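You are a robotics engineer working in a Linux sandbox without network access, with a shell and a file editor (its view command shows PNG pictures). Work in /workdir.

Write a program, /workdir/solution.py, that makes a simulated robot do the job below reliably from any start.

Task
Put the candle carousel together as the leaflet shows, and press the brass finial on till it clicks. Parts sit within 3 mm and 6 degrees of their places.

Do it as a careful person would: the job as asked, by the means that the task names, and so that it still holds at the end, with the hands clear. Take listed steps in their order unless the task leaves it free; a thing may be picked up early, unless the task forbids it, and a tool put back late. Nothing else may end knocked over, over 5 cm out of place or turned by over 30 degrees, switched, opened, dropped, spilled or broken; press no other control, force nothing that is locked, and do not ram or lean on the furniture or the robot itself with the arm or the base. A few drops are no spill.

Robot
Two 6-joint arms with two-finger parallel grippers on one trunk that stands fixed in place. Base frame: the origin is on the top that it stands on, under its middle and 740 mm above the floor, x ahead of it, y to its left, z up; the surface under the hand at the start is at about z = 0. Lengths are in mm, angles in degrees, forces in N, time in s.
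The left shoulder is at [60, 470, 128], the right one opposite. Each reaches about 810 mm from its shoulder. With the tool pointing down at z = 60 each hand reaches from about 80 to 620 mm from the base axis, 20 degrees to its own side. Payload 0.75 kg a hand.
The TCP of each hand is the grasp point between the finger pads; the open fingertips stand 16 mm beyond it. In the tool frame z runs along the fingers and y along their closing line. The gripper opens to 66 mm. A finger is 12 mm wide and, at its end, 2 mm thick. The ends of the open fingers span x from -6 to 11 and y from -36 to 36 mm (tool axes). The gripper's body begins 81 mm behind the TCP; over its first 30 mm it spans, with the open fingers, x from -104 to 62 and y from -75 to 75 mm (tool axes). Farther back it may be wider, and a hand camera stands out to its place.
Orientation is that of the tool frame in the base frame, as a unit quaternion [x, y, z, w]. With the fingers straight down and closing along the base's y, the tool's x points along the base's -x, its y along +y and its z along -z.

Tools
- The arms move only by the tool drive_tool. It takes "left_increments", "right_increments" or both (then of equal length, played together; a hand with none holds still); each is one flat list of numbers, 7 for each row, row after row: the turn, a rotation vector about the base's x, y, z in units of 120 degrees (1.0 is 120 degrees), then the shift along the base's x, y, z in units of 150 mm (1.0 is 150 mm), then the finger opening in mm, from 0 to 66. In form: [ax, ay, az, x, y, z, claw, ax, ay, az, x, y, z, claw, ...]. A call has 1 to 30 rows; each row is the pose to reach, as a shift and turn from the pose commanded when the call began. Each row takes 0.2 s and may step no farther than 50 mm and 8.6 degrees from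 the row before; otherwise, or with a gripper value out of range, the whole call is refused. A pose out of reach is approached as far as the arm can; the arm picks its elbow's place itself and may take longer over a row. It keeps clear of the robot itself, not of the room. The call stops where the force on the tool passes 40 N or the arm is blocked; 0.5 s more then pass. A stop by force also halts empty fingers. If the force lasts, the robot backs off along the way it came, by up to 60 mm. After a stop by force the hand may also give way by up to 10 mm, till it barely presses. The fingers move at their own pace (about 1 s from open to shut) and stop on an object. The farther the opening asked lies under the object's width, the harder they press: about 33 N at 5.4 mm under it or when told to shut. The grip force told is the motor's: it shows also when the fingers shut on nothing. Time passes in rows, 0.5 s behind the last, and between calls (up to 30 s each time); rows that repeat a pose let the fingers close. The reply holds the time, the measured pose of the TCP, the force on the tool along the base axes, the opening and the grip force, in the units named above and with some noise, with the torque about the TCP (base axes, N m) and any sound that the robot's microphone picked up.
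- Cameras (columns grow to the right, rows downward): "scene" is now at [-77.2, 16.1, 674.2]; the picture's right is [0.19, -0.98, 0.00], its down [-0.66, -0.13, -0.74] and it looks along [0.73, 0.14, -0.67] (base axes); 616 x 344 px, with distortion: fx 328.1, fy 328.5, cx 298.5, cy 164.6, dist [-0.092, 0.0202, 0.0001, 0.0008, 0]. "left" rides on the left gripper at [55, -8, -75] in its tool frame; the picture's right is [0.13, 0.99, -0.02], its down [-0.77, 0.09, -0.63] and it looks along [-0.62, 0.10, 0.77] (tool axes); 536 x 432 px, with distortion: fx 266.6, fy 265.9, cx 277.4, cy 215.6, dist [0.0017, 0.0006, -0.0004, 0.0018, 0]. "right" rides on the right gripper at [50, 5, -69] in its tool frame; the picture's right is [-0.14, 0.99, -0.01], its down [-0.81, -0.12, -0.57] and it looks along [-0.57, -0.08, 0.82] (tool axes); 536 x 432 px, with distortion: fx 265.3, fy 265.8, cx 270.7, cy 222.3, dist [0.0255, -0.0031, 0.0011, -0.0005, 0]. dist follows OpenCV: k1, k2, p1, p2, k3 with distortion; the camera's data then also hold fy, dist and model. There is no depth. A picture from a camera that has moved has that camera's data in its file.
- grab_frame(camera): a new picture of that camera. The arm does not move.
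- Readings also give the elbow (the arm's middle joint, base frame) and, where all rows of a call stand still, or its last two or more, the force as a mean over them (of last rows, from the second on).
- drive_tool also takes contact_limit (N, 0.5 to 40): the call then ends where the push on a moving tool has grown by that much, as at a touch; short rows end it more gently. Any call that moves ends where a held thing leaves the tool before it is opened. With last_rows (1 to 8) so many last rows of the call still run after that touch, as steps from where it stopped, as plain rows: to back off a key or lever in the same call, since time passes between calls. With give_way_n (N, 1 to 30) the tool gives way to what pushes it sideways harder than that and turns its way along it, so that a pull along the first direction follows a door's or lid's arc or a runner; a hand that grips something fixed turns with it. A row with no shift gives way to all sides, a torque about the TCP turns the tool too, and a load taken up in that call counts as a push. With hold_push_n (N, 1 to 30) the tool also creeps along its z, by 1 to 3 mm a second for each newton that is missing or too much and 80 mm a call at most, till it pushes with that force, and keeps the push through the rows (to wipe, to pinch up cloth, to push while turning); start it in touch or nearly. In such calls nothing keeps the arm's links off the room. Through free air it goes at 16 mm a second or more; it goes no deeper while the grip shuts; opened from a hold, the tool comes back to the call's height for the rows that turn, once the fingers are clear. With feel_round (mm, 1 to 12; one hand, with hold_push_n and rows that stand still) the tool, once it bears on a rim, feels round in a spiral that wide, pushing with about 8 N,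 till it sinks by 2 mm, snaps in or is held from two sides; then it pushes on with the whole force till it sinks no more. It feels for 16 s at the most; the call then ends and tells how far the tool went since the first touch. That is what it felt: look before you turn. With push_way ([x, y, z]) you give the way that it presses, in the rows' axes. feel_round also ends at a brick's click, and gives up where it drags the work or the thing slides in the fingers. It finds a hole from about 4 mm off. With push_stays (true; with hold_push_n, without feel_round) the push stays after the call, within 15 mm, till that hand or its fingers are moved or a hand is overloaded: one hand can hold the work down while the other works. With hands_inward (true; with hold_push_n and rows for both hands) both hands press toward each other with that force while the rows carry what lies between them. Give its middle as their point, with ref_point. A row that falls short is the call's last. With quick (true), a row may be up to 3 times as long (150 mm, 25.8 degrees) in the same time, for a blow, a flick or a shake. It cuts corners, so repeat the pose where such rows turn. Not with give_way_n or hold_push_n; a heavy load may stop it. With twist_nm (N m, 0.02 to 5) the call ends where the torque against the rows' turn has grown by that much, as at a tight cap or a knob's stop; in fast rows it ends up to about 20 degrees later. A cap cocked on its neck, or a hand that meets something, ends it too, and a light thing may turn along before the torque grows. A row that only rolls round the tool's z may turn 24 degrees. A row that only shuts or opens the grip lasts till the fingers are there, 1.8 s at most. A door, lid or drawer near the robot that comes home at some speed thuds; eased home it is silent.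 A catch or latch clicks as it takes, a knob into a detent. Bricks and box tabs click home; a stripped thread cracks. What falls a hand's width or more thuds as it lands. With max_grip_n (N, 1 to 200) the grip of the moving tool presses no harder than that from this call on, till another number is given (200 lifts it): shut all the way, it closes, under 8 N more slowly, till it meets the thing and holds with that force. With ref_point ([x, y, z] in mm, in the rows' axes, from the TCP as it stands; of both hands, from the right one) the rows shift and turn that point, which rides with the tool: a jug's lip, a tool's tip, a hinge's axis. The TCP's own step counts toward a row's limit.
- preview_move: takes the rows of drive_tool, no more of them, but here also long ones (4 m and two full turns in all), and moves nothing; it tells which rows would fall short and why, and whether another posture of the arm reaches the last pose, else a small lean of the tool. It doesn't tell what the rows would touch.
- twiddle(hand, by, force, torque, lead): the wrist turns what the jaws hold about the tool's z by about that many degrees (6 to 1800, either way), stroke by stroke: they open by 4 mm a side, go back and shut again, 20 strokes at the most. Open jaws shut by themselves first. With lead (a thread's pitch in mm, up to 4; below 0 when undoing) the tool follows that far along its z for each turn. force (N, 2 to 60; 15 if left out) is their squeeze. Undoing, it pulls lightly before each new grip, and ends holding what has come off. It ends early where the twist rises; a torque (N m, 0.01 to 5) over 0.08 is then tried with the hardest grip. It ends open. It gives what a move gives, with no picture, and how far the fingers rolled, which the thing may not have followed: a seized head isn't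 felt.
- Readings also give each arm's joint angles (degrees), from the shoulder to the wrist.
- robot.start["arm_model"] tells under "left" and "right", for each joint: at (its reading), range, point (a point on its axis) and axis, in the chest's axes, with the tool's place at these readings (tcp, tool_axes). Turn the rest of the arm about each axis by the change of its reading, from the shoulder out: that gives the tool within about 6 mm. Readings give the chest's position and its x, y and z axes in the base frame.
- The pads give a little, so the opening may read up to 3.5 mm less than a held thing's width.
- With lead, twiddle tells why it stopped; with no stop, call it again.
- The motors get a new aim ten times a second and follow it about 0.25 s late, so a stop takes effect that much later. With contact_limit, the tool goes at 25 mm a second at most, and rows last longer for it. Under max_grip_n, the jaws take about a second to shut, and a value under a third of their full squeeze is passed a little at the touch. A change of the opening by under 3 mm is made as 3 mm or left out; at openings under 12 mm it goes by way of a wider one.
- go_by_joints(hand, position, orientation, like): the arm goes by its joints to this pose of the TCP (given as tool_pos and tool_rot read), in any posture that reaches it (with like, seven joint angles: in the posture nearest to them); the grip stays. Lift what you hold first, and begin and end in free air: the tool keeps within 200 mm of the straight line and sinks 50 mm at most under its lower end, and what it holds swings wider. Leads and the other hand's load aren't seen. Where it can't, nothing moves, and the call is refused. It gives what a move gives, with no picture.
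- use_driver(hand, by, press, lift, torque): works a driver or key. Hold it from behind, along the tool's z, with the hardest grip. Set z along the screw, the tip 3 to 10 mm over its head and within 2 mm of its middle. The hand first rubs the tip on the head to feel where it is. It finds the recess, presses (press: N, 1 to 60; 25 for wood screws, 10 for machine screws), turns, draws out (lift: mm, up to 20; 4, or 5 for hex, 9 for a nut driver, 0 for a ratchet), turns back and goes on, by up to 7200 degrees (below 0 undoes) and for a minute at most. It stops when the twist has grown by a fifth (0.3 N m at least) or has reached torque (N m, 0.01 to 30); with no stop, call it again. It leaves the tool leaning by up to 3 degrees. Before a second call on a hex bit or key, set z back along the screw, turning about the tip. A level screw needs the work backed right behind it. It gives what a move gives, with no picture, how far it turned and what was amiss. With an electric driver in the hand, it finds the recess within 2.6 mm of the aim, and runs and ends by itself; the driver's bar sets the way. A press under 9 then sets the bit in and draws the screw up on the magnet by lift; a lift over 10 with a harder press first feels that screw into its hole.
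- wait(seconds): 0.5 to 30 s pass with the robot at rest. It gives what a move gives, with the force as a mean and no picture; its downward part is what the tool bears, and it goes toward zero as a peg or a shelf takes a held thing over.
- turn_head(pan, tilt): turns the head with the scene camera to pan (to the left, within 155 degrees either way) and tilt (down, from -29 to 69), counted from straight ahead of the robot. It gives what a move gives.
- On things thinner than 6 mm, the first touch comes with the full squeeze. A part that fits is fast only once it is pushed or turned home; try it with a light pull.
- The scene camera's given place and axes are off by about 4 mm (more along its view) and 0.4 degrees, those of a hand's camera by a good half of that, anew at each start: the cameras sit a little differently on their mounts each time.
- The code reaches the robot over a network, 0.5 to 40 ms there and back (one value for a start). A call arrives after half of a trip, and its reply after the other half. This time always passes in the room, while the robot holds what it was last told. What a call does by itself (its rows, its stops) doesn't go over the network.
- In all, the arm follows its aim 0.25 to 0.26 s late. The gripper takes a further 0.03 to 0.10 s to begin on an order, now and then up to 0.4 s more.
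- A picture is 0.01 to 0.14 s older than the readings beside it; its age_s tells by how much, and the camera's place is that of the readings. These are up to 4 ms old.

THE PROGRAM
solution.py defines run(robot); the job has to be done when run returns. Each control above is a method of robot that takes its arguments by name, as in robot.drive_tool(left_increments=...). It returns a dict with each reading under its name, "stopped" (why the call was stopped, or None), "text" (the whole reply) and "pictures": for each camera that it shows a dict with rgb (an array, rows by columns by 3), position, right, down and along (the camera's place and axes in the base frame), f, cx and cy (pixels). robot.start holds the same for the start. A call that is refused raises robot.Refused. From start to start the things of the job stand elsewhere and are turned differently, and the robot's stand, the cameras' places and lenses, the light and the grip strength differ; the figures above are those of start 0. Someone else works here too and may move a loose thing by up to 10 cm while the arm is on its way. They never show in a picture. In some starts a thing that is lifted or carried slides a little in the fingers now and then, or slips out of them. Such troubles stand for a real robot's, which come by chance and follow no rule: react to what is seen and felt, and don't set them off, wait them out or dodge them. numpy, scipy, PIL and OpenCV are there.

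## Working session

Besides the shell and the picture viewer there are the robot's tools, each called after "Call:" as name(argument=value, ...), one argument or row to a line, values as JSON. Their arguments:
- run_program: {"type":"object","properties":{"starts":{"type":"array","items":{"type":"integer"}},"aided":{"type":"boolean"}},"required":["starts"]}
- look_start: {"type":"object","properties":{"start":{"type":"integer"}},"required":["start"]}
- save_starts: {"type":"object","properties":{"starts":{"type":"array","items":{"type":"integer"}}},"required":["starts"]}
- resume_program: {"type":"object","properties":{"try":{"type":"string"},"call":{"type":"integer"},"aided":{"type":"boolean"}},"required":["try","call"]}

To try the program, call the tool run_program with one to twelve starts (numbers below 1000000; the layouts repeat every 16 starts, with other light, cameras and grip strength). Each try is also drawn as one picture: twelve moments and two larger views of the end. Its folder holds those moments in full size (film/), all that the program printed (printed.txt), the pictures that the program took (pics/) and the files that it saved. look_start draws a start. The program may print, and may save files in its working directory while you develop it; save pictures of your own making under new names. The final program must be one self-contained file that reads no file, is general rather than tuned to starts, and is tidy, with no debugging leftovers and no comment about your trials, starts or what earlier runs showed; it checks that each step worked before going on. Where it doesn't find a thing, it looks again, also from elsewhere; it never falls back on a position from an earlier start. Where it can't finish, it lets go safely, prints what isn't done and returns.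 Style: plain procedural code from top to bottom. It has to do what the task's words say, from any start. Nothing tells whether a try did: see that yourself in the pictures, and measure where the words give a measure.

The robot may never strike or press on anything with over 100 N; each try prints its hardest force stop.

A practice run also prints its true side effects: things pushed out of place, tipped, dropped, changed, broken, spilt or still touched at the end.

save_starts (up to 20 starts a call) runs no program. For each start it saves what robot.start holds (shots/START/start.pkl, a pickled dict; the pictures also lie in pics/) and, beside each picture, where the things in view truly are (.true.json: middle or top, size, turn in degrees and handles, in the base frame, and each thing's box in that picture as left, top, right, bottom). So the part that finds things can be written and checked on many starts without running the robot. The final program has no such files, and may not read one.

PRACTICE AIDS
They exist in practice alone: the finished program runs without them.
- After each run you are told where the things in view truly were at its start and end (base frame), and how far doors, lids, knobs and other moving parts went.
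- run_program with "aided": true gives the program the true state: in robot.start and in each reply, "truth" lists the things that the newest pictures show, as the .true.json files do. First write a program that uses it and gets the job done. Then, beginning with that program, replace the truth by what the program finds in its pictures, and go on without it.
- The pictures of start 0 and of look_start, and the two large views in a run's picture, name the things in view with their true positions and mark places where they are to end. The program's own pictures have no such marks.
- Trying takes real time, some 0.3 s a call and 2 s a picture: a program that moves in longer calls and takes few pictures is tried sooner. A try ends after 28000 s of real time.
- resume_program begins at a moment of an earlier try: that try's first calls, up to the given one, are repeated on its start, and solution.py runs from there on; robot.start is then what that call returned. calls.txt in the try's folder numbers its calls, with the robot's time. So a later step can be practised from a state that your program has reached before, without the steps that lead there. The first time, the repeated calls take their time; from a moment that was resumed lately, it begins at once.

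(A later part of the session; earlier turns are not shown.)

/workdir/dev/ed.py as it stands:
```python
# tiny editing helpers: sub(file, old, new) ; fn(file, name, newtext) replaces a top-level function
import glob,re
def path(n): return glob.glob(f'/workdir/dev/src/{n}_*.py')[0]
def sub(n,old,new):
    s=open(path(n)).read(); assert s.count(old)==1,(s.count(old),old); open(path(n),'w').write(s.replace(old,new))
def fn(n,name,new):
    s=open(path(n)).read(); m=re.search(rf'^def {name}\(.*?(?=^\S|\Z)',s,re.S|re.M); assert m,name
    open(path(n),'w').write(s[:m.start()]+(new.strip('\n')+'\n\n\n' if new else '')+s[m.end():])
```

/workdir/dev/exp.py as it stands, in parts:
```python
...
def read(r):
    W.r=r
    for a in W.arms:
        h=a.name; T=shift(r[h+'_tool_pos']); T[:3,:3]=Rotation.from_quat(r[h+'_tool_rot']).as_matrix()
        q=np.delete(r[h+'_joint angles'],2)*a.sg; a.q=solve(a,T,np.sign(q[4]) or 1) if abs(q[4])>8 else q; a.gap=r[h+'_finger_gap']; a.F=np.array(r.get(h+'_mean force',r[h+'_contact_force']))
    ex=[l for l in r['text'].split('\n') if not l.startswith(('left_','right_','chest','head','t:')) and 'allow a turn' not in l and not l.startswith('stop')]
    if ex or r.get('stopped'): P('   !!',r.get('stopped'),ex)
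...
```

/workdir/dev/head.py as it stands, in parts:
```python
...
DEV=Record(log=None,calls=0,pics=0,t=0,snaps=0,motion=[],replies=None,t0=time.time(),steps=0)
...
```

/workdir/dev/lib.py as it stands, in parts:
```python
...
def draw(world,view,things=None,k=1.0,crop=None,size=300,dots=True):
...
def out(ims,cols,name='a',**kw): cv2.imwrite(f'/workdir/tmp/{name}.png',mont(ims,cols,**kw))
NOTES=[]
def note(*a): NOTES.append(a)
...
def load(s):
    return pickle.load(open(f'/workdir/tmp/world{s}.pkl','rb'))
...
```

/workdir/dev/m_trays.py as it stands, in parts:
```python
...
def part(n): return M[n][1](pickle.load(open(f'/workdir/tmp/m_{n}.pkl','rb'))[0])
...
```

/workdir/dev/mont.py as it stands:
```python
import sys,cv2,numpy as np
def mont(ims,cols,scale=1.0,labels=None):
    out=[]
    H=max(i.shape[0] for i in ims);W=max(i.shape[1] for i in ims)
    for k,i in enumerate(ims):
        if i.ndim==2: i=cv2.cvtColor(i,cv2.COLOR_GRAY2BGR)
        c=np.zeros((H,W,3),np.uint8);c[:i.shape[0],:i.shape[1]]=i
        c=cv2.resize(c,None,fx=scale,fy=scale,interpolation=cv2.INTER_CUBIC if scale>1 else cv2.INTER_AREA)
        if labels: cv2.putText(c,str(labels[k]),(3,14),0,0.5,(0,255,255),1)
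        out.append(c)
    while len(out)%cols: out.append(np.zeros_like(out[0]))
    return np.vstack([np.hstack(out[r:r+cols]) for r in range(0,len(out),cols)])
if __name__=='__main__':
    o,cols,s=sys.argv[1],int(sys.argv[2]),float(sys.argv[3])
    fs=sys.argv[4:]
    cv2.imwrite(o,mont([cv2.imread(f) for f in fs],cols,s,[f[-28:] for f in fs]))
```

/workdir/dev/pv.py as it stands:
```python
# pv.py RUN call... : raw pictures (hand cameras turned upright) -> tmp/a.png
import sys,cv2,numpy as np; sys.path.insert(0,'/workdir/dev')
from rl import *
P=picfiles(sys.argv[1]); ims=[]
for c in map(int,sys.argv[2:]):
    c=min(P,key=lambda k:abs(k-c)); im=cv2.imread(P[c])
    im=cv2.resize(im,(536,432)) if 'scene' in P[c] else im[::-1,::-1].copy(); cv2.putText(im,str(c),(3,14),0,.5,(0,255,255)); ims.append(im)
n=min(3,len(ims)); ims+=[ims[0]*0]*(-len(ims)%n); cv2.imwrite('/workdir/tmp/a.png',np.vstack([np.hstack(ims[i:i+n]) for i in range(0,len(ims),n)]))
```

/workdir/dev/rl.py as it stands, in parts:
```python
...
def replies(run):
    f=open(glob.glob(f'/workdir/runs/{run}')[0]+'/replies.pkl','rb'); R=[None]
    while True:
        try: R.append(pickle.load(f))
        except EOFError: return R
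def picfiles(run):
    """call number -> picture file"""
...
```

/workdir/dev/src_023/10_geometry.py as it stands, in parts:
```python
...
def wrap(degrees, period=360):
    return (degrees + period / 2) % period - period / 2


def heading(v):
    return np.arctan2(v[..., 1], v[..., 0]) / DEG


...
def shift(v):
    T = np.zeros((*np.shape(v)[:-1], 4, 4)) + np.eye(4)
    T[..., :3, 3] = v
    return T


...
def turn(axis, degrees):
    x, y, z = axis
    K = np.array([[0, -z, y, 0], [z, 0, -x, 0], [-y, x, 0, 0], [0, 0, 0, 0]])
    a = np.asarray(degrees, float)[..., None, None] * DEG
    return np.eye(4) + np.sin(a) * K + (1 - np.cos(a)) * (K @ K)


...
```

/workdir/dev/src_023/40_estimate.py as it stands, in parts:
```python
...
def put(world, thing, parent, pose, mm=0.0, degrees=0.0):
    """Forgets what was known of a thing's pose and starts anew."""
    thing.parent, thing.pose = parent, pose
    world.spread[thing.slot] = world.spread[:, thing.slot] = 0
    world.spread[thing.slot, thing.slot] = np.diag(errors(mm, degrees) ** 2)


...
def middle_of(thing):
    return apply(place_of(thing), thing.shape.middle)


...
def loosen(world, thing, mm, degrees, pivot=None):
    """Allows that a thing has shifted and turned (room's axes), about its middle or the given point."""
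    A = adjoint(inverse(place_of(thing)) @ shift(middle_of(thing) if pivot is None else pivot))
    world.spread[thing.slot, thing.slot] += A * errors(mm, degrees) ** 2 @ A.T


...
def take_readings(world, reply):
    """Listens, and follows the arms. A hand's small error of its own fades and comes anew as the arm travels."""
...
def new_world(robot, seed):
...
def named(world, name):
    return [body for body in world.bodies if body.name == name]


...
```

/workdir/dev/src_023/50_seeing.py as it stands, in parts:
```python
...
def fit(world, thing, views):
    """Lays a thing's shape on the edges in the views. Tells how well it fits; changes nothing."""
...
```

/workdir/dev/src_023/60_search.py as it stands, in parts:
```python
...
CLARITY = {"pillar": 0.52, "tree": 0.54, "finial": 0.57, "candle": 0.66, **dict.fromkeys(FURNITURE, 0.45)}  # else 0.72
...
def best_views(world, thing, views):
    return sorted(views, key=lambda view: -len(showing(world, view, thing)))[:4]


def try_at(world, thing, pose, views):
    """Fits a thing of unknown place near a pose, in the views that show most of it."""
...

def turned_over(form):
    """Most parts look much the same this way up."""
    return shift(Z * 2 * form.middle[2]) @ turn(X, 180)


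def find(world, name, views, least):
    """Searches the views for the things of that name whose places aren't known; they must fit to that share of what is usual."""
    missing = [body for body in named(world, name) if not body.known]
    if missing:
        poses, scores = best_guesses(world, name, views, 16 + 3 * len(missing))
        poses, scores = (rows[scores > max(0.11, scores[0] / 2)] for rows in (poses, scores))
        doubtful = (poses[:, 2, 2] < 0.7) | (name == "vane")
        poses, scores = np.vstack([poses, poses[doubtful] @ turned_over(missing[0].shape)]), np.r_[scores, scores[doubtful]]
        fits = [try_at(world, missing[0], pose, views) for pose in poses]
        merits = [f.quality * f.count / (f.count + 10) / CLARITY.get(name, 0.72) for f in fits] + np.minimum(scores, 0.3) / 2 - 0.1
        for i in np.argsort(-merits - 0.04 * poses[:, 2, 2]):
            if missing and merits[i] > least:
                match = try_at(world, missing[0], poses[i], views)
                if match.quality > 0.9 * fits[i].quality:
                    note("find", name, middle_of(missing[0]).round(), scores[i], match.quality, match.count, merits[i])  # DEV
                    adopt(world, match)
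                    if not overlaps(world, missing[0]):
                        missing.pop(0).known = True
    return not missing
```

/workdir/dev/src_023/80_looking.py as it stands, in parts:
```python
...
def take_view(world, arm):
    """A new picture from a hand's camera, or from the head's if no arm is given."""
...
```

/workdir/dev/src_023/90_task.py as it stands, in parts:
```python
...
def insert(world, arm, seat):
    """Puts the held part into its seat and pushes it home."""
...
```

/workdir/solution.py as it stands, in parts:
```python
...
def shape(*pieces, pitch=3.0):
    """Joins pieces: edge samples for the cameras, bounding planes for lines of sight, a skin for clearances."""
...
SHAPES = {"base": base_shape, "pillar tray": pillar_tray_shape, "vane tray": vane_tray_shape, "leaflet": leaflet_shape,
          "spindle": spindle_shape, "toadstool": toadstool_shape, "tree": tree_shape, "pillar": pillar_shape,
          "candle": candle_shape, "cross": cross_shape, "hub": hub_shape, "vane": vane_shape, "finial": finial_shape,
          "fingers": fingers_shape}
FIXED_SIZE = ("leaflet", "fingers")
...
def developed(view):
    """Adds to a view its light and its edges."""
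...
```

View /workdir/tmp/a.png

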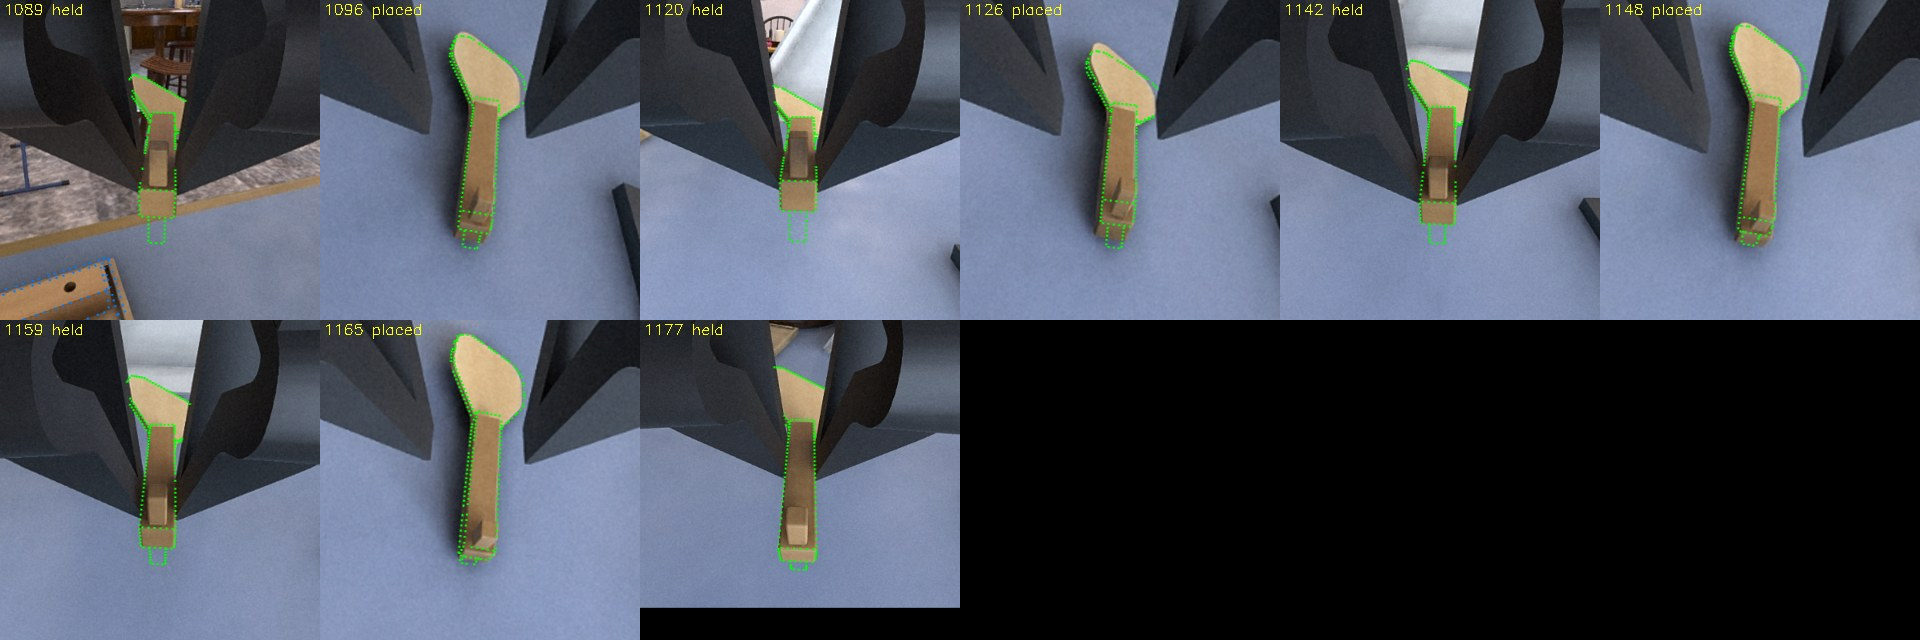

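```bash
cd /workdir && awk -F'[# ]' '($2>=1222 && $2<=1232)||($2>=1380&&$2<=1391)' runs/023_start120/log.txt | grep -v -E "spin|still|track .* True" | cut -c1-170
```

```text
#1222 enter [0. 0. 0.] [-2.29  1.96 -5.17] F [-2.3, 3.1, 0.3]
#1224 track tree False 0.00 0 [-0. -0.  0.  0.  0. -0.]
#1224 track toadstool False 0.00 0 [-0.  0.  0. -0.  0.  0.]
#1224 entered [-2.33  1.89 -5.73] 0.57
#1225 glide left [-0.  0. -9.] err [-0.58 -0.76  0.47] F [-2.0, 2.4, 2.2]
#1227 track tree False 0.00 0 [ 0. -0.  0.  0.  0. -0.]
#1227 track toadstool False 0.00 0 [-0.  0.  0. -0. -0.  0.]
#1227 sunk [-2.94  2.6  -0.21] F [-2.0, 2.4, 2.2]
#1230 glide left [ 0. -0. 49.] err [-3.64 -2.98 -1.23] F [-5.6, 8.2, -4.0]
#1232 track tree False 0.00 0 [ 0. -0. -0.  0. -0. -0.]
#1232 track toadstool False 0.54 10 [ 0.  0. -0.  0. -0. -0.]
#1232 track vane False 0.18 199 [ 0.  0.  0.  0. -0.  0.]
#1232 TROUBLE the vane is not where it was put
#1232 === step 61 t 1645.40 real 2876 cpu 385 size 92.95 seated 18 unknown ['vane']
#1380 line_up 1 [-0.08 -0.05  0.19]
#1381 enter [0. 0. 0.] [-0.2   0.03 -5.08] F [-3.4, 3.6, -0.8]
#1383 entered [-0.43  0.02 -5.17] 0.96
#1384 glide left [-0.  0. -9.] err [-0.27 -0.69  1.06] F [2.1, -1.7, 3.1]
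#1386 track base False 0.48 17 [ 0.  0.  0. -0.  0.  0.]
#1386 sunk [-1.29  0.54  0.05] F [2.1, -1.7, 3.1]
#1388   text ['heard: thud']
#1389 glide left [-8. 11. 40.] err [ 1.51 -0.14 -0.48] F [-0.9, 0.3, -4.3]
#1391 track vane False 0.21 229 [ 0.  0.  0. -0.  0. -0.]
#1391 TROUBLE the vane is not where it was put
#1391 === step 68 t 1924.20 real 3258 cpu 494 size 92.98 seated 18 unknown ['vane']
```

```bash
cd /workdir && df -h . | tail -1; cat dev/rl.py; cat > dev/replay.py <<'EOF'
# replay.py RUN [last call]: re-runs the run's own solution.py on its recorded replies; dumps world at fetch/deliver/lead/snapshots into RUN/w/
import os; os.environ['OMP_NUM_THREADS']=os.environ['OPENBLAS_NUM_THREADS']='1'
import sys,pickle,glob,cv2,numpy as np,types
cv2.setNumThreads(1)
d=glob.glob(f'/workdir/runs/{sys.argv[1]}')[0]; last=int(sys.argv[2]) if len(sys.argv)>2 else 99999
f=open(d+'/replies.pkl','rb'); R=[]
while True:
    try: R.append(pickle.load(f))
    except EOFError: break
os.makedirs(d+'/w',exist_ok=True); os.chdir(d+'/w')
class Refused(Exception): pass
n=0; off=0
def call(name):
    def c(**kw):
        global n,off
        if n>=min(last,len(R)): print('done',n); sys.exit()
        nm,k,r=R[n]; n+=1
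        if nm!=name: print('DIVERGED',n,nm,name); sys.exit()
        for key in k:
            if not isinstance(k[key],str) and (np.shape(k[key])!=np.shape(kw.get(key)) or not np.allclose(k[key],kw[key],atol=.02)):
                off+=1
                if off<4: print('differs',n,key)
        if isinstance(r,str): raise Refused(r)
        if name=='grab_frame':
            cam=kw['camera']; r['pictures'][cam]['rgb']=cv2.imread(f'{d}/pics/{n:03d}_{cam}.png')[...,::-1].copy(); r['pictures'][cam]['file']=f'{d}/pics/{n:03d}_{cam}.png'
        return r
    return c
robot=types.SimpleNamespace(start={},Refused=Refused,**{k:call(k) for k in('drive_tool','go_by_joints','grab_frame','wait','turn_head')})
g={'__name__':'sol'}; exec(compile(open(d+'/solution.py').read(),'sol','exec'),g)
def dump(world,tag,views=(),part=None):
    r,world.robot=world.robot,None; rep,world.reply=world.reply,None
    keep=[(v.light,v.grain,v.colours,v.picture) for v in world.views]; sh={k:dict(vars(s)) for k,s in world.shapes.items()}; lens=[a.lens.picture for a in world.arms]
    slim=lambda p:{k:x for k,x in p.items() if k!='rgb'}
    for v in world.views: v.light=v.grain=v.colours=None; v.picture=slim(v.picture)
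    for a in world.arms: a.lens.picture=slim(a.lens.picture)
    for s in world.shapes.values(): vars(s).clear()
    world.subject=part
    pickle.dump((world,list(views)),open(f'{n:04d}_{tag}_{part.name if part else ""}.pkl','wb')); world.robot,world.reply=r,rep
    for v,k in zip(world.views,keep): v.light,v.grain,v.colours,v.picture=k
    for a,p in zip(world.arms,lens): a.lens.picture=p
    for k,s in world.shapes.items(): vars(s).update(sh[k])
g['snapshot']=dump; g['dump']=lambda w,tag,views=():dump(w,tag+'0',views)
cp=g['checkpoint']; g['checkpoint']=lambda w:(cp(w),dump(w,'step'))
g['run'](robot); print('finished',n,'differences',off)
EOF
cat >> dev/lib.py <<'EOF'
_SH={}
def moment(pattern):
    """world and views from a replay dump: moment('023_start120/w/1089_held')"""
    f=pattern if pattern.startswith('/') else sorted(glob.glob(f'/workdir/runs/{pattern}*.pkl'))[0]
    w,views=pickle.load(open(f,'rb'))
    if not _SH: _SH.update({k:make() for k,make in SHAPES.items()})
    for k,s in w.shapes.items():
        vars(s).update(vars(_SH[k]))
        if k not in FIXED_SIZE:
            for field in ("point","offsets","centres","radii","corners","skin","middle","radius"): setattr(s,field,getattr(s,field)*w.size)
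    for v in w.views+[a.lens for a in w.arms]: v.picture['rgb']=cv2.imread(v.picture['file'])[...,::-1].copy()
    for v in views: v.colours={}; developed(v)
    return w,views
EOF
(time python3 dev/replay.py 023_start120 140) 2>&1 | tail -8; ls runs/023_start120/w; du -sh runs/023_start120/w
```

```text
/dev/vda        252G   12G   70G  15% /
import pickle,glob
def replies(run):
    f=open(glob.glob(f'/workdir/runs/{run}')[0]+'/replies.pkl','rb'); R=[None]
    while True:
        try: R.append(pickle.load(f))
        except EOFError: return R
def picfiles(run):
    """call number -> picture file"""
    import json,os
    d=glob.glob(f'/workdir/runs/{run}')[0]; R=replies(run); out={}
    fs=[(f[:-5]+'.png',json.load(open(f))['position']) for f in sorted(glob.glob(d+'/pics/*.json')) if 'true' not in f]
    for i,e in enumerate(R):
        if e and e[0]=='grab_frame':
            (c,p),=e[2]['pictures'].items()
            m=[f for f in fs if c in f[0].split('/')[-1] and list(f[1])==list(p['position'])]
            if m: out[i]=m[0][0]; fs.remove(m[0])
    return out
  File "/workdir/dev/replay.py", line 25, in c
    cam=kw['camera']; r['pictures'][cam]['rgb']=cv2.imread(f'{d}/pics/{n:03d}_{cam}.png')[...,::-1].copy(); r['pictures'][cam]['file']=f'{d}/pics/{n:03d}_{cam}.png'
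                                                ~~~~~~~~~~~~~~~~~~~~~~~~~~~~~~~~~~~~~~~~~^^^^^^^^^^
TypeError: 'NoneType' object is not subscriptable

real	0m1.035s
user	0m0.891s
sys	0m0.114s
log.txt
replies.pkl
20K	runs/023_start120/w
```

```bash
cd /workdir && head -12 runs/023_start120/calls.txt | cut -c1-150; ls runs/023_start120/pics/*.png | wc -l; ls runs/023_start120/pics | sort -n | tail -4; python3 -c "
import sys; sys.path.insert(0,'dev')
from rl import *
p=picfiles('023_start120'); R=replies('023_start120'); print(len(p),sum(1 for e in R if e and e[0]=='grab_frame')); L=[(k,v.split('/')[-1]) for k,v in p.items()]; print(L[:6],L[-4:])"
```

```text
1 1.6 s wait
2 1.6 s grab_frame
3 1.6 s grab_frame
4 3.3 s go_by_joints
5 5.2 s go_by_joints
6 6.3 s turn_head
7 6.4 s grab_frame
8 9.6 s go_by_joints
9 9.6 s grab_frame
10 12.7 s go_by_joints
11 12.7 s grab_frame
12 14.6 s go_by_joints
511
1615_right.json
1615_right.png
1617_left.json
1617_left.png
508 508
[(2, '002_left.png'), (3, '000_right.png'), (7, '008_scene.png'), (9, '010_left.png'), (11, '013_left.png'), (13, '015_left.png')] [(1551, '1611_left.png'), (1553, '1613_right.png'), (1555, '1615_right.png'), (1557, '1617_left.png')]
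```

```bash
cd /workdir && python3 - <<'EOF'
s=open('dev/replay.py').read()
s=s.replace("n=0; off=0\n","n=0; off=0\nP=sorted((p for p in glob.glob(d+'/pics/*.png') if '/000_' not in p),key=lambda p:int(p.split('/')[-1].split('_')[0]))\n")
s=s.replace("""cam=kw['camera']; r['pictures'][cam]['rgb']=cv2.imread(f'{d}/pics/{n:03d}_{cam}.png')[...,::-1].copy(); r['pictures'][cam]['file']=f'{d}/pics/{n:03d}_{cam}.png'""","""cam=kw['camera']; p=P.pop(0); assert cam in p.split('/')[-1]; r['pictures'][cam].update(rgb=cv2.imread(p)[...,::-1].copy(),file=p)""")
open('dev/replay.py','w').write(s)
EOF
(time python3 dev/replay.py 023_start120 140) 2>&1 | tail -8; ls runs/023_start120/w; du -sh runs/023_start120/w
```

```text
done 140

real	1m25.300s
user	1m24.112s
sys	0m0.925s
0053_step_.pkl
0053_survey0_.pkl
0053_survey_.pkl
0074_turned_base.pkl
0076_step_.pkl
0080_pick_spindle.pkl
0082_pick_spindle.pkl
0086_step_.pkl
0087_held_spindle.pkl
0095_work_spindle.pkl
0099_work_spindle.pkl
0112_work_spindle.pkl
0115_work_spindle.pkl
0120_placed_spindle.pkl
0120_step_.pkl
0125_pick_tree.pkl
0127_pick_tree.pkl
0131_step_.pkl
0132_held_tree.pkl
0140_work_tree.pkl
log.txt
motion.pkl
replies.pkl
20M	runs/023_start120/w
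```

```bash
cd /workdir; (printf '%s\n' 120 125 123 122 126 124 121 127 | xargs -P2 -I{} sh -c 'python3 dev/replay.py 023_start{} > tmp/replay{}.txt 2>&1') > /dev/null 2>&1 &
cd /workdir; awk -F'[# ]' '$2<=60' runs/023_start125/log.txt | cut -c1-150 | grep -v swing | head -40; python3 dev/pv.py 023_start125 7 9 11 13
```

```text
#7 find base [443. -52.  11.] 0.21 0.44 257 0.94
#7 find leaflet [237.  -3.  88.] 0.39 0.87 351 1.94
#9 track fingers True 0.78 104 [ 0.  0.  0. -0. -0.  0.]
#9 track base False 0.42 331 [ 0.  0.  0. -0. -0.  0.]
#15 find base [448. -51.  11.] 0.22 0.44 251 0.94
#15 find leaflet [238.  -2.  87.] 0.39 0.88 351 1.94
#17 track fingers True 0.80 104 [-0.  0.  0. -0. -0.  0.]
#17 track base False 0.40 340 [-0.  0.  0. -0. -0.  0.]
#23 find base [442. -52.  11.] 0.19 0.44 251 0.94
#23 find leaflet [238.  23.  88.] 0.30 0.88 351 1.95
#25 track fingers True 0.79 104 [ 0. -0.  0.  0.  0.  0.]
#25 track base False 0.41 336 [ 0. -0.  0.  0.  0. -0.]
#31 find base [464. -45.  11.] 0.25 0.57 249 1.25
#31 find leaflet [243.   0.  84.] 0.39 0.88 351 1.94
#33 track fingers True 0.82 104 [-0.  0.  0. -0.  0.  0.]
#33 track base True 0.76 334 [-3.35  4.46 -4.4  -0.    0.    0.29]
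#35 track base True 0.82 330 [-1.96 -0.39  1.64 -0.   -0.01  0.45]
#37 track base True 0.84 313 [ 0.2  -0.24 -0.42 -0.   -0.   -0.05]
#40 track fingers True 0.92 100 [ 0. -0.  0. -0.  0. -0.]
#40 track base True 0.76 330 [-2.17  0.95 -0.08  0.    0.   -0.19]
#42 track base True 0.82 335 [ 0.95 -0.3  -0.86 -0.   -0.    0.13]
#44 track base True 0.80 329 [ 0.54  0.22 -0.37  0.   -0.    0.02]
#46 track base True 0.57 248 [-0.23  0.23 -0.03 -0.   -0.    0.06]
#49 track base True 0.73 249 [-0.31  0.85 -0.17  0.    0.   -0.15]
#51 track base True 0.57 271 [-0.14 -0.04  0.16  0.    0.    0.13]
#53 track base False 0.00 0 [ 0. -0. -0.  0. -0. -0.]
#55 track base True 0.83 334 [-0.19 -0.21 -0.19 -0.   -0.   -0.02]
#57 track base True 0.70 221 [ 0.62 -0.03 -0.22 -0.   -0.    0.12]
#59 track base True 0.68 347 [-0.03 -0.1  -0.01 -0.   -0.    0.  ]
```

View /workdir/tmp/a.png

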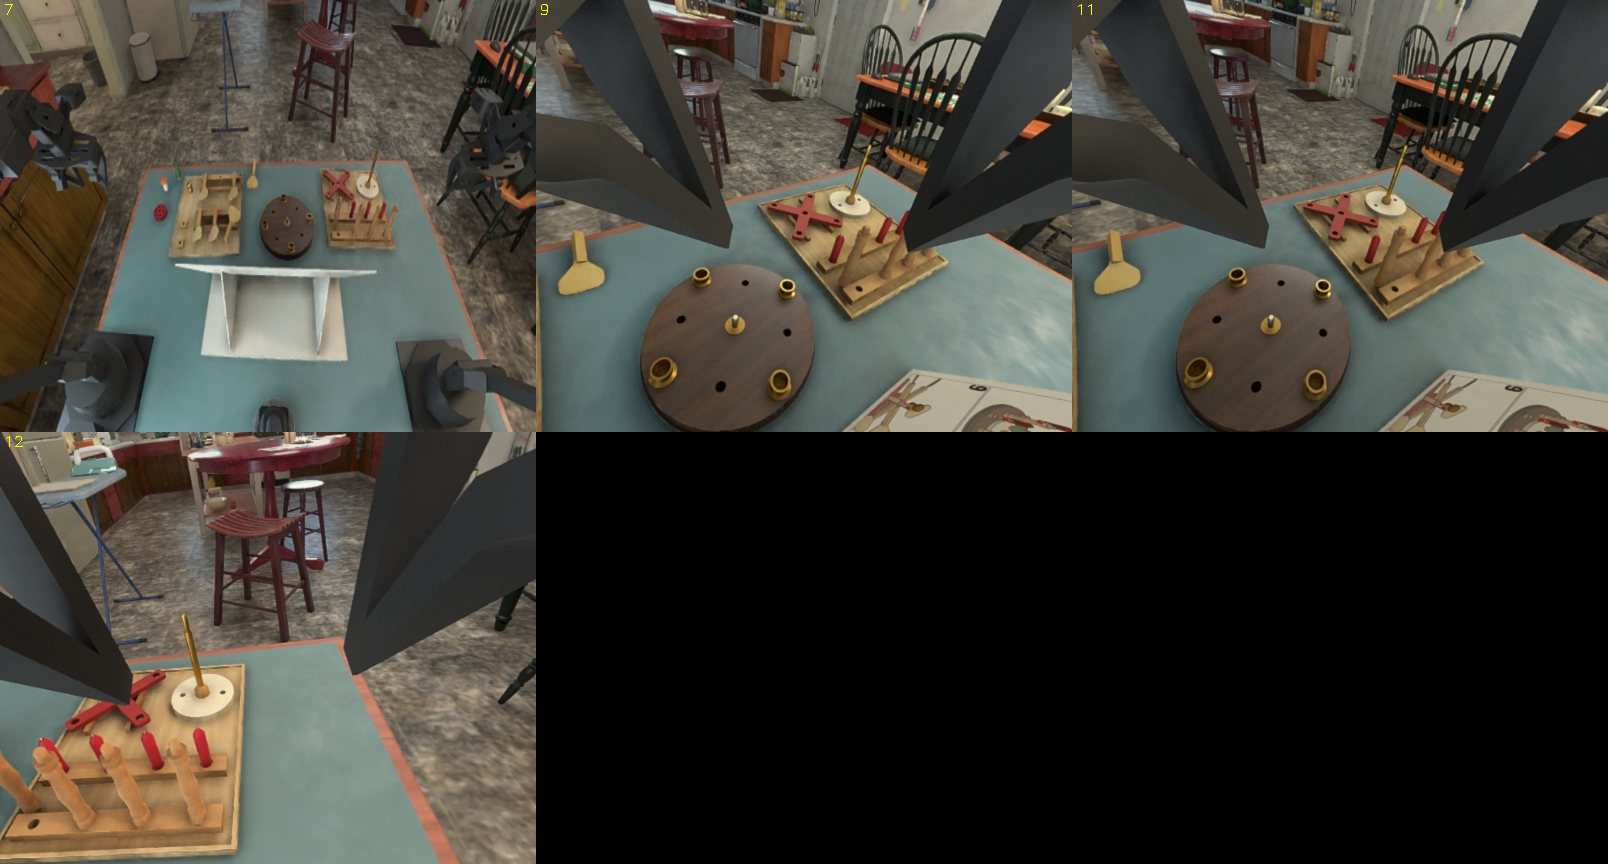

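```bash
cd /workdir && cat > tmp/e.py <<'EOF'
import sys; sys.path.insert(0,'/workdir/dev')
from ed import *
fn(60,'turned_over','''
def turned_over(form):
    """Most parts look much the same this way up."""
    return shift(Z * 2 * np.median(form.skin[:, 2])) @ turn(X, 180)


def lookalikes(thing, pose, rank):
    """A guessed pose, and those that it is easily mistaken for."""
    if thing.name == "base":
        return pose @ turn(Z, range(0, 90, 5 if rank < 2 else 90))
    return [pose, pose @ turned_over(thing.shape)] if pose[2, 2] < 0.7 or thing.name == "vane" else [pose]
''')
sub(60,'''        poses, scores = (rows[scores > max(0.11, scores[0] / 2)] for rows in (poses, scores))
        doubtful = (poses[:, 2, 2] < 0.7) | (name == "vane")
        poses, scores = np.vstack([poses, poses[doubtful] @ turned_over(missing[0].shape)]), np.r_[scores, scores[doubtful]]
        fits = [try_at(world, missing[0], pose, views) for pose in poses]
        merits = [f.quality * f.count / (f.count + 10) / CLARITY.get(name, 0.72) for f in fits] + np.minimum(scores, 0.3) / 2 - 0.1
        for i in np.argsort(-merits - 0.04 * poses[:, 2, 2]):
            if missing and merits[i] > least:
                match = try_at(world, missing[0], poses[i], views)
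                if match.quality > 0.9 * fits[i].quality:
                    note("find", name, middle_of(missing[0]).round(), scores[i], match.quality, match.count, merits[i])  # DEV
''','''        finds = []
        for rank in np.nonzero(scores > max(0.11, scores[0] / 2))[0]:
            for pose in lookalikes(missing[0], poses[rank], rank):
                match = try_at(world, missing[0], pose, views)
                merit = match.quality * match.count / (match.count + 10) / CLARITY.get(name, 0.72)
                finds.append(Record(pose=pose, quality=match.quality, merit=merit + min(scores[rank], 0.3) / 2 - 0.1))
        for found in sorted(finds, key=lambda found: -found.merit - 0.04 * found.pose[2, 2]):
            if missing and found.merit > least:
                match = try_at(world, missing[0], found.pose, views)
                if match.quality > 0.9 * found.quality:
                    note("find", name, middle_of(missing[0]).round(), found.pose[2, 2], match.quality, match.count, found.merit)  # DEV
''')
EOF
python3 tmp/e.py; cat > tmp/t9.py <<'EOF'
import sys; sys.path.insert(0,'/workdir/dev')
from lib import *
from rl import replies
for d in sorted(glob.glob('/workdir/runs/02[0-3]_start*')):
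    try: R=replies(d.split('/')[-1])
    except Exception as e: continue
    P=sorted((p for p in glob.glob(d+'/pics/*.png') if '/000_' not in p),key=lambda p:int(p.split('/')[-1].split('_')[0]))
    G=[e[2] for e in R[1:] if e[0]=='grab_frame'][:3]
    for g,p in zip(G,P): list(g['pictures'].values())[0]['rgb']=cv2.imread(p)[...,::-1].copy()
    th=next(e[2] for e in R[1:] if e[0]=='turn_head'); res=[]
    for seed in (0,1):
        w=new_world(Record(wait=lambda **k:R[1][2],grab_frame=lambda camera:next(g for g in G if camera in g['pictures'])),seed); take_readings(w,th)
        v=take_view(w,None); NOTES.clear(); ok=find(w,'base',[v],0.6)
        res.append(f'{middle_of(w.bodies[0]).round()} yaw {wrap(heading(w.bodies[0].pose[:3,0]),90):.0f} q {NOTES[-1][4]:.2f}' if ok else 'none')
    print(d[-3:],*res,flush=True)
print({k:(np.median(s.skin[:,2])/w.size).round(1) for k,s in w.shapes.items()})
EOF
python3 tmp/t9.py
```

```text
t10 [ 537. -103.    9.] yaw -8 q 0.57 [ 537. -104.   10.] yaw -7 q 0.58
rt7 [478.  86.  12.] yaw -5 q 0.57 [478.  86.  12.] yaw -5 q 0.58
100 [467. -97.  12.] yaw -13 q 0.59 [466. -97.  12.] yaw -14 q 0.59
102 [456. -34.  11.] yaw 2 q 0.59 [455. -35.  11.] yaw 1 q 0.58
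103 [465.  98.  11.] yaw -4 q 0.56 [465. 100.  11.] yaw -2 q 0.56
104 [462. -80.  10.] yaw -14 q 0.58 [461. -80.  10.] yaw -15 q 0.59
106 [528. -98.  10.] yaw -7 q 0.56 [527. -98.   9.] yaw -7 q 0.56
107 [441.  26.  11.] yaw -4 q 0.63 [441.  25.  11.] yaw -3 q 0.63
108 [428.  18.  11.] yaw 9 q 0.60 [427.  20.  11.] yaw 9 q 0.60
109 [466. -34.   9.] yaw 10 q 0.61 [467. -34.  10.] yaw 9 q 0.61
110 [428.   8.  11.] yaw 4 q 0.58 [429.   8.  11.] yaw 5 q 0.57
t96 [444.  32.  12.] yaw -13 q 0.58 [444.  33.  12.] yaw -13 q 0.57
t98 [466. -55.  10.] yaw 1 q 0.58 [465. -55.   9.] yaw 1 q 0.57
t99 [431. -58.  12.] yaw -16 q 0.60 [431. -59.  11.] yaw -15 q 0.60
112 [445.  31.  11.] yaw -12 q 0.56 [445.  29.  11.] yaw -14 q 0.59
113 [450.  32.  13.] yaw -10 q 0.57 [448.  31.  14.] yaw -9 q 0.57
114 [461. -66.  10.] yaw 0 q 0.58 [462. -67.   9.] yaw 0 q 0.56
115 [436. -68.  12.] yaw -15 q 0.57 [436. -68.  12.] yaw -15 q 0.58
116 [457. -93.  10.] yaw -15 q 0.59 [458. -93.  11.] yaw -15 q 0.59
117 [420. -94.  11.] yaw -6 q 0.63 [420. -94.  11.] yaw -6 q 0.63
118 [461. -42.  11.] yaw 2 q 0.60 [462. -44.  12.] yaw -0 q 0.58
119 [475.  95.  10.] yaw -4 q 0.60 [475.  95.  10.] yaw -4 q 0.59
120 [454. -82.  11.] yaw -15 q 0.60 [454. -82.  11.] yaw -15 q 0.59
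121 [382.  90.  10.] yaw 3 q 0.61 [381.  87.  11.] yaw 4 q 0.61
122 [534. -99.  10.] yaw -8 q 0.62 [ 533. -100.   10.] yaw -9 q 0.62
123 [441.  30.  10.] yaw -6 q 0.58 [441.  34.  10.] yaw -4 q 0.59
124 [435.  21.  11.] yaw 9 q 0.61 [435.  21.  11.] yaw 9 q 0.60
125 [458. -45.  13.] yaw 8 q 0.57 [467. -48.   9.] yaw 8 q 0.57
126 [432.  14.  10.] yaw 5 q 0.59 [432.  13.  11.] yaw 5 q 0.60
127 [458.  -2.  10.] yaw 15 q 0.59 [459.  -0.  10.] yaw 17 q 0.58
{'base': np.float64(11.0), 'pillar tray': np.float64(8.0), 'vane tray': np.float64(8.0), 'leaflet': np.float64(66.4), 'spindle': np.float64(11.6), 'toadstool': np.float64(37.0), 'tree': np.float64(27.2), 'pillar': np.float64(64.5), 'candle': np.float64(32.2), 'cross': np.float64(3.8), 'hub': np.float64(7.8), 'vane': np.float64(5.8), 'finial': np.float64(19.4), 'fingers': np.float64(-7.4)}
```

```bash
cd /workdir && cat > tmp/t10.py <<'EOF'
import sys; sys.path.insert(0,'/workdir/dev')
from lib import *
name=sys.argv[2]
for d in sorted(glob.glob(f'/workdir/runs/{sys.argv[1]}')):
    res=[]
    for f in sorted(glob.glob(d+f'/w/*_{name}.pkl')):
        n,tag=f.split('/')[-1].split('_')[:2]
        if tag not in ('pick','held','placed'): continue
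        w,views=moment(f); p=w.subject
        if p.parent.name not in('hand','table'): continue
        pose=p.pose; q=[]
        for T in (pose,pose@turned_over(p.shape)):
            put(w,p,p.parent,T); loosen(w,p,2,4); q.append(fit(w,p,views).quality)
        res.append(f'{int(n)}{tag[:2]} {q[0]*100:.0f}{(q[1]-q[0])*100:+.0f}')
    print(d[-3:],' '.join(res),flush=True)
EOF
sleep 420; cat tmp/replay12*.txt; python3 tmp/t10.py '023_start12[05]' vane
```

```text
Looking again, as no grip reaches the pillar.
Looking again, as the hub is not where it was put.
Looking again, as no grip reaches the vane.
Looking again, as the vane is not where it was put.
Looking again, as the vane was not found.
Looking again, as the vane is not where it was put.
Looking again, as the vane is not where it was put.
The carousel is complete and the finial has clicked.
finished 1559 differences 0
Starting over, as the base is not where it was seen.
Starting over, as the base is not where it was seen.
Starting over, as the base is not where it was seen.
Looking again, as the pillar is not where it was.
Looking again, as the hub is not where it was put.
Looking again, as a pose is out of the left arm's reach.
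Looking again, as a pose is out of the left arm's reach.
The carousel is complete and the finial has clicked.
finished 1324 differences 0
120 725pi 81-17 727pi 82-15 734he 63-10 804pi 80-14 806pi 74-14 814he 60-13 888pi 78-17 890pi 77-15 901he 70-11 958pi 87-25 960pi 65-13 965he 60-9 1010pi 81-14 1012pi 77-12 1018he 58-13 1079pi 71+2 1081pi 66+12 1089he 54+10 1096pl 80-4 1099pi 65+2 1101pi 67+7 1120he 62+8 1126pl 76+3 1129pi 67+4 1131pi 73+6 1135pi 72+2 1137pi 72+9 1142he 63+5 1148pl 80-1 1151pi 76+4 1153pi 70+7 1159he 59+9 1165pl 79+4 1168pi 69+1 1170pi 71+5 1177he 69+3 1183pl 76+0 1186pi 58-2 1188pi 74-4 1193he 75-1 1308pi 84+2 1310pi 74+8 1318he 55-15 1325pl 19-12 1340pi 77+1 1342pi 79-1 1348he 72-3 1356pl 73-3 1360pi 78+0 1362pi 69+3 1367he 68-4 1408pi 82-9 1410pi 81-12 1415he 66-10 1423pl 88-11 1429pi 96-29 1431pi 80-16 1435he 74-16
125 853pi 83-17 855pi 72-14 860he 67-11 897pi 84-19 899pi 79-17 908he 61-10 970pi 83-16 972pi 72-10 977he 61-12 1019pi 79-13 1021pi 79-14 1030he 58-12 1075pi 82-17 1077pi 71-12 1082he 66-7 1127pi 79-21 1129pi 68-16 1134he 69-11 1158he 64-8 1164pl 85-13 1167pi 88-17 1169pi 86-18 1173he 77-17 1192he 65-16 1199pl 83-15 1202pi 82-9 1204pi 79-17 1213he 72-16
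```

```bash
cd /workdir && grep -h " face " runs/023_start*/log.txt | awk '{print $1,$3,$4,$5}' | awk '!s[$1$2]++' | tr '\n' ';'; cat > tmp/t10.py <<'EOF'
import sys; sys.path.insert(0,'/workdir/dev')
from lib import *
name=sys.argv[2]; lo,hi=int(sys.argv[3]),int(sys.argv[4]); ims=[]
for d in sorted(glob.glob(f'/workdir/runs/{sys.argv[1]}')):
    res=[]
    for f in sorted(glob.glob(d+f'/w/*_{name}.pkl')):
        n,tag=f.split('/')[-1].split('_')[:2]
        if not lo<=int(n)<=hi: continue
        w,views=moment(f); p=w.subject
        if p.parent.name not in('hand','table'): continue
        pose=p.pose; q=[]
        if tag=='work' and len(ims)<12: ims+=[draw(w,v,[p],crop=(middle_of(p),70),size=300) for v in views]
        for T in (pose,pose@turned_over(p.shape)):
            qq=[]
            for sw in (0,-12,12,-24,24):
                put(w,p,p.parent,T@shift(p.shape.middle)@turn(Y,sw)@shift(-p.shape.middle)); loosen(w,p,4,8); qq.append(fit(w,p,views).quality)
            q.append(max(qq))
        res.append(f'{int(n)}{tag[:2]} {q[0]*100:.0f}{(q[1]-q[0])*100:+.0f}')
    print(d[-3:],' '.join(res),flush=True)
out(ims,6)
EOF
python3 tmp/t10.py '023_start120' vane 1000 1450
```

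```text
#53 1.00 0.91 0.15;#356 1.00 0.08 0.15;#356 -1.00 0.15 0.08;#675 1.00 0.47 0.15;#118 1.00 0.25 0.15;#55 1.00 0.88 0.15;#631 1.00 0.09 0.15;#631 -1.00 0.15 0.09;#753 -1.00 0.15 0.49;#753 1.00 0.50 0.15;#56 1.00 0.71 0.15;#78 1.00 0.91 0.15;#91 1.00 0.14 0.15;#91 -1.00 0.15 0.14;#365 -1.00 0.15 0.08;#781 1.00 0.48 0.15;#73 1.00 0.18 0.15;#88 1.00 0.13 0.15;#88 -1.00 0.15 0.13;#402 -1.00 0.15 0.13;#654 -1.00 0.15 0.13;#801 1.00 0.52 0.15;#67 1.00 0.25 0.15;120 1010pi 81-13 1012pi 77-12 1018he 57-12 1025wo 62-15 1029wo 74-15 1037wo 70-11 1040wo 75-15 1079pi 73+0 1081pi 66+11 1089he 55+18 1096pl 81-2 1099pi 69+1 1101pi 68+7 1120he 62+10 1126pl 77+2 1129pi 75-2 1131pi 73+6 1135pi 72+2 1137pi 73+7 1142he 67+2 1148pl 81-1 1151pi 79+1 1153pi 73+4 1159he 66+5 1165pl 86-1 1168pi 72-0 1170pi 75+1 1177he 72+2 1183pl 86-2 1186pi 80-5 1188pi 74+1 1193he 75-1 1202wo 62+10 1206wo 60+8 1224wo 61+3 1227wo 71-3 1308pi 84+3 1310pi 79+6 1318he 57-6 1325pl 73+0 1340pi 77+0 1342pi 80-1 1348he 72-3 1356pl 75+5 1360pi 79+0 1362pi 75-2 1367he 69-5 1375wo 65+6 1379wo 59+3 1383wo 66-1 1386wo 73-3 1408pi 82-9 1410pi 81-12 1415he 65-7 1423pl 90-12 1429pi 95-29 1431pi 82-19 1435he 76-18 1445wo 71-14 1449wo 74-5
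```

View /workdir/tmp/a.png

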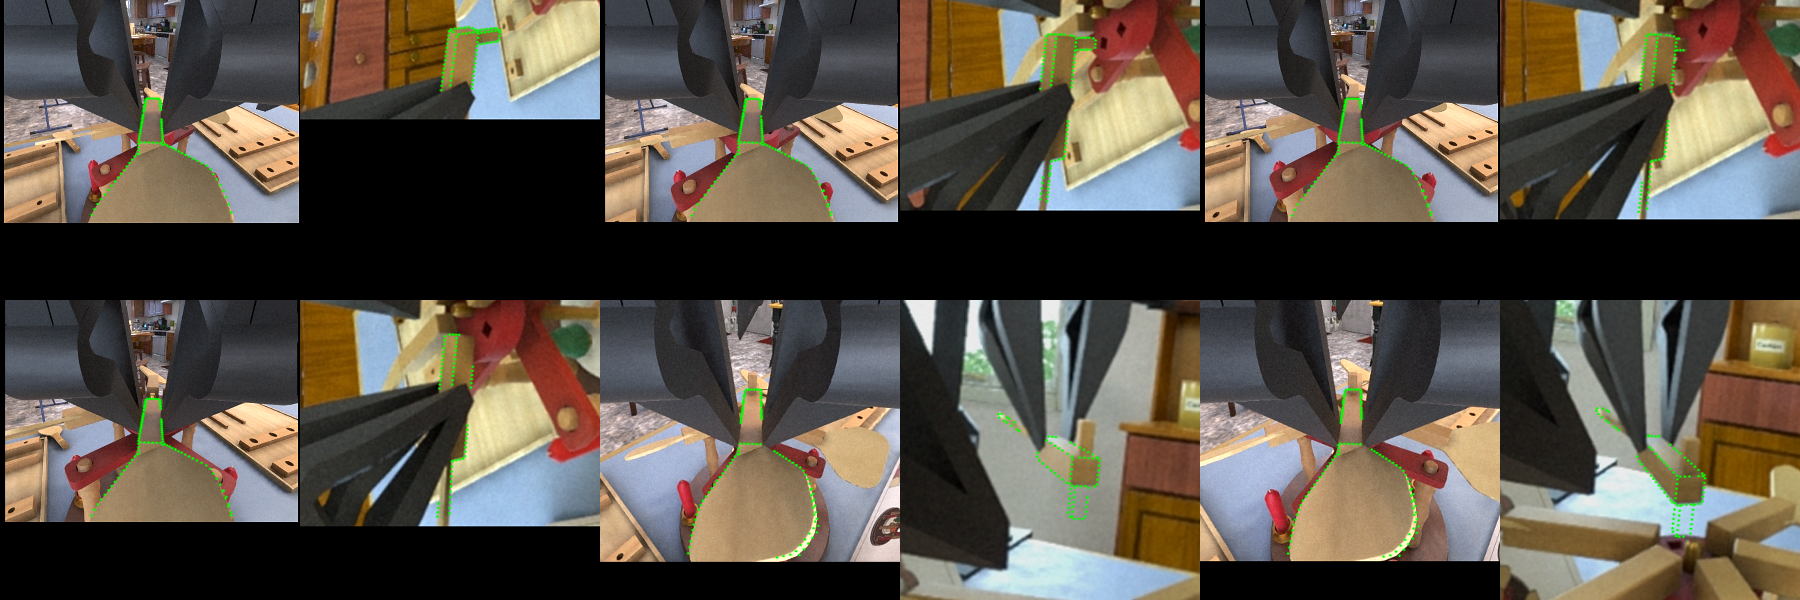

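```bash
cd /workdir && cat > tmp/t11.py <<'EOF'
import sys; sys.path.insert(0,'/workdir/dev')
from lib import *
ims=[]
for pat in ('023_start120/w/0053_survey_','023_start120/w/0356_survey_','023_start125/w/0091_survey_'):
    w,views=moment(pat); p=named(w,'hub')[0]
    ims+=[draw(w,v,[p],crop=(middle_of(p),45),size=200,dots=False) for v in best_views(w,p,views)]
for s in (120,125):
  for f in sorted(glob.glob(f'/workdir/runs/023_start{s}/w/*_hub.pkl'))[1:4]:
    w,views=moment(f); p=w.subject; ims+=[draw(w,views[0],[p],crop=(middle_of(p),60),size=200)]
out(ims,6)
EOF
python3 tmp/t11.py; grep -h -E "PICK hub|PLACE hub" runs/023_start12[0256]/log.txt | cut -c1-170
```

```text
#642 PICK hub left [625. 379.   7.] 5.23 [-9. 49. 53.  1. 72. -2.] tilt 176.65 [-0.1   0.01  6.34] 66 7.22 32.00
#651 PLACE hub table [305. 384.  21.] 121.15 [  6.  30. 114. -34.  92. 146.] 18.22 32.00
#675 PICK hub left [286. 362.  -8.] 5.65 [ -43.   10.  130.   26.   63. -147.] tilt 30.00 [-0.    0.    9.33] 66 7.01 32.00
#686 PLACE hub spindle [416. -22. 132.] 0.06 [-55.  32.  63.   3.  55.  -6.] 18.80 32.00
#725 PICK hub left [680. 401.  12.] 5.82 [-5. 58. 37. -7. 74. 32.] tilt 168.03 [0.01 0.06 6.63] 66 7.05 32.00
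#733 PLACE hub table [306. 376.  26.] 60.60 [-53.  14. 132.  45.  71.  49.] 18.44 32.00
#753 PICK hub left [321. 393.  -3.] 5.09 [  3.  14. 125. -29.  67. 146.] tilt 36.00 [0.   0.   9.48] 66 7.57 32.00
#763 PLACE hub spindle [453. -55. 139.] 0.16 [-53.  40.  49.  -2.  56.   3.] 18.58 32.00
#747 PICK hub left [514. 450.  10.] 5.64 [ -2.  28.  92.   0.  59. -39.] tilt 179.03 [0.04 0.04 6.48] 66 7.74 32.00
#759 PLACE hub table [280. 388.  24.] 58.44 [ -42.   32.  113.   26.   99. -153.] 20.76 32.00
#781 PICK hub left [265. 409.  -4.] 5.65 [ -4.   4. 135. -15.  63. 154.] tilt 24.00 [-0.   -0.    9.48] 66 7.01 32.00
#790 PLACE hub spindle [449.  -7. 137.] 0.11 [-51.  36.  53.  -2.  66.   3.] 18.54 32.00
#737 PICK hub left [316. 462.  10.] 5.28 [ -3.  -3. 139.  -1.  43.  98.] tilt 176.81 [-0.17  0.03  6.79] 66 6.97 32.00
#776 PLACE hub table [388. 482.  25.] 64.40 [ -32.   27.  126. -116.  -79.    1.] 17.02 32.00
#801 PICK hub left [400. 518.  -6.] 5.68 [ 15.  32.  95. -12.  87. -17.] tilt 36.00 [ 0.   -0.    9.78] 66 7.28 32.00
#812 PLACE hub spindle [422.  -3. 142.] 0.09 [ -46.   28.   71.  -26.   53. -134.] 18.68 32.00
```

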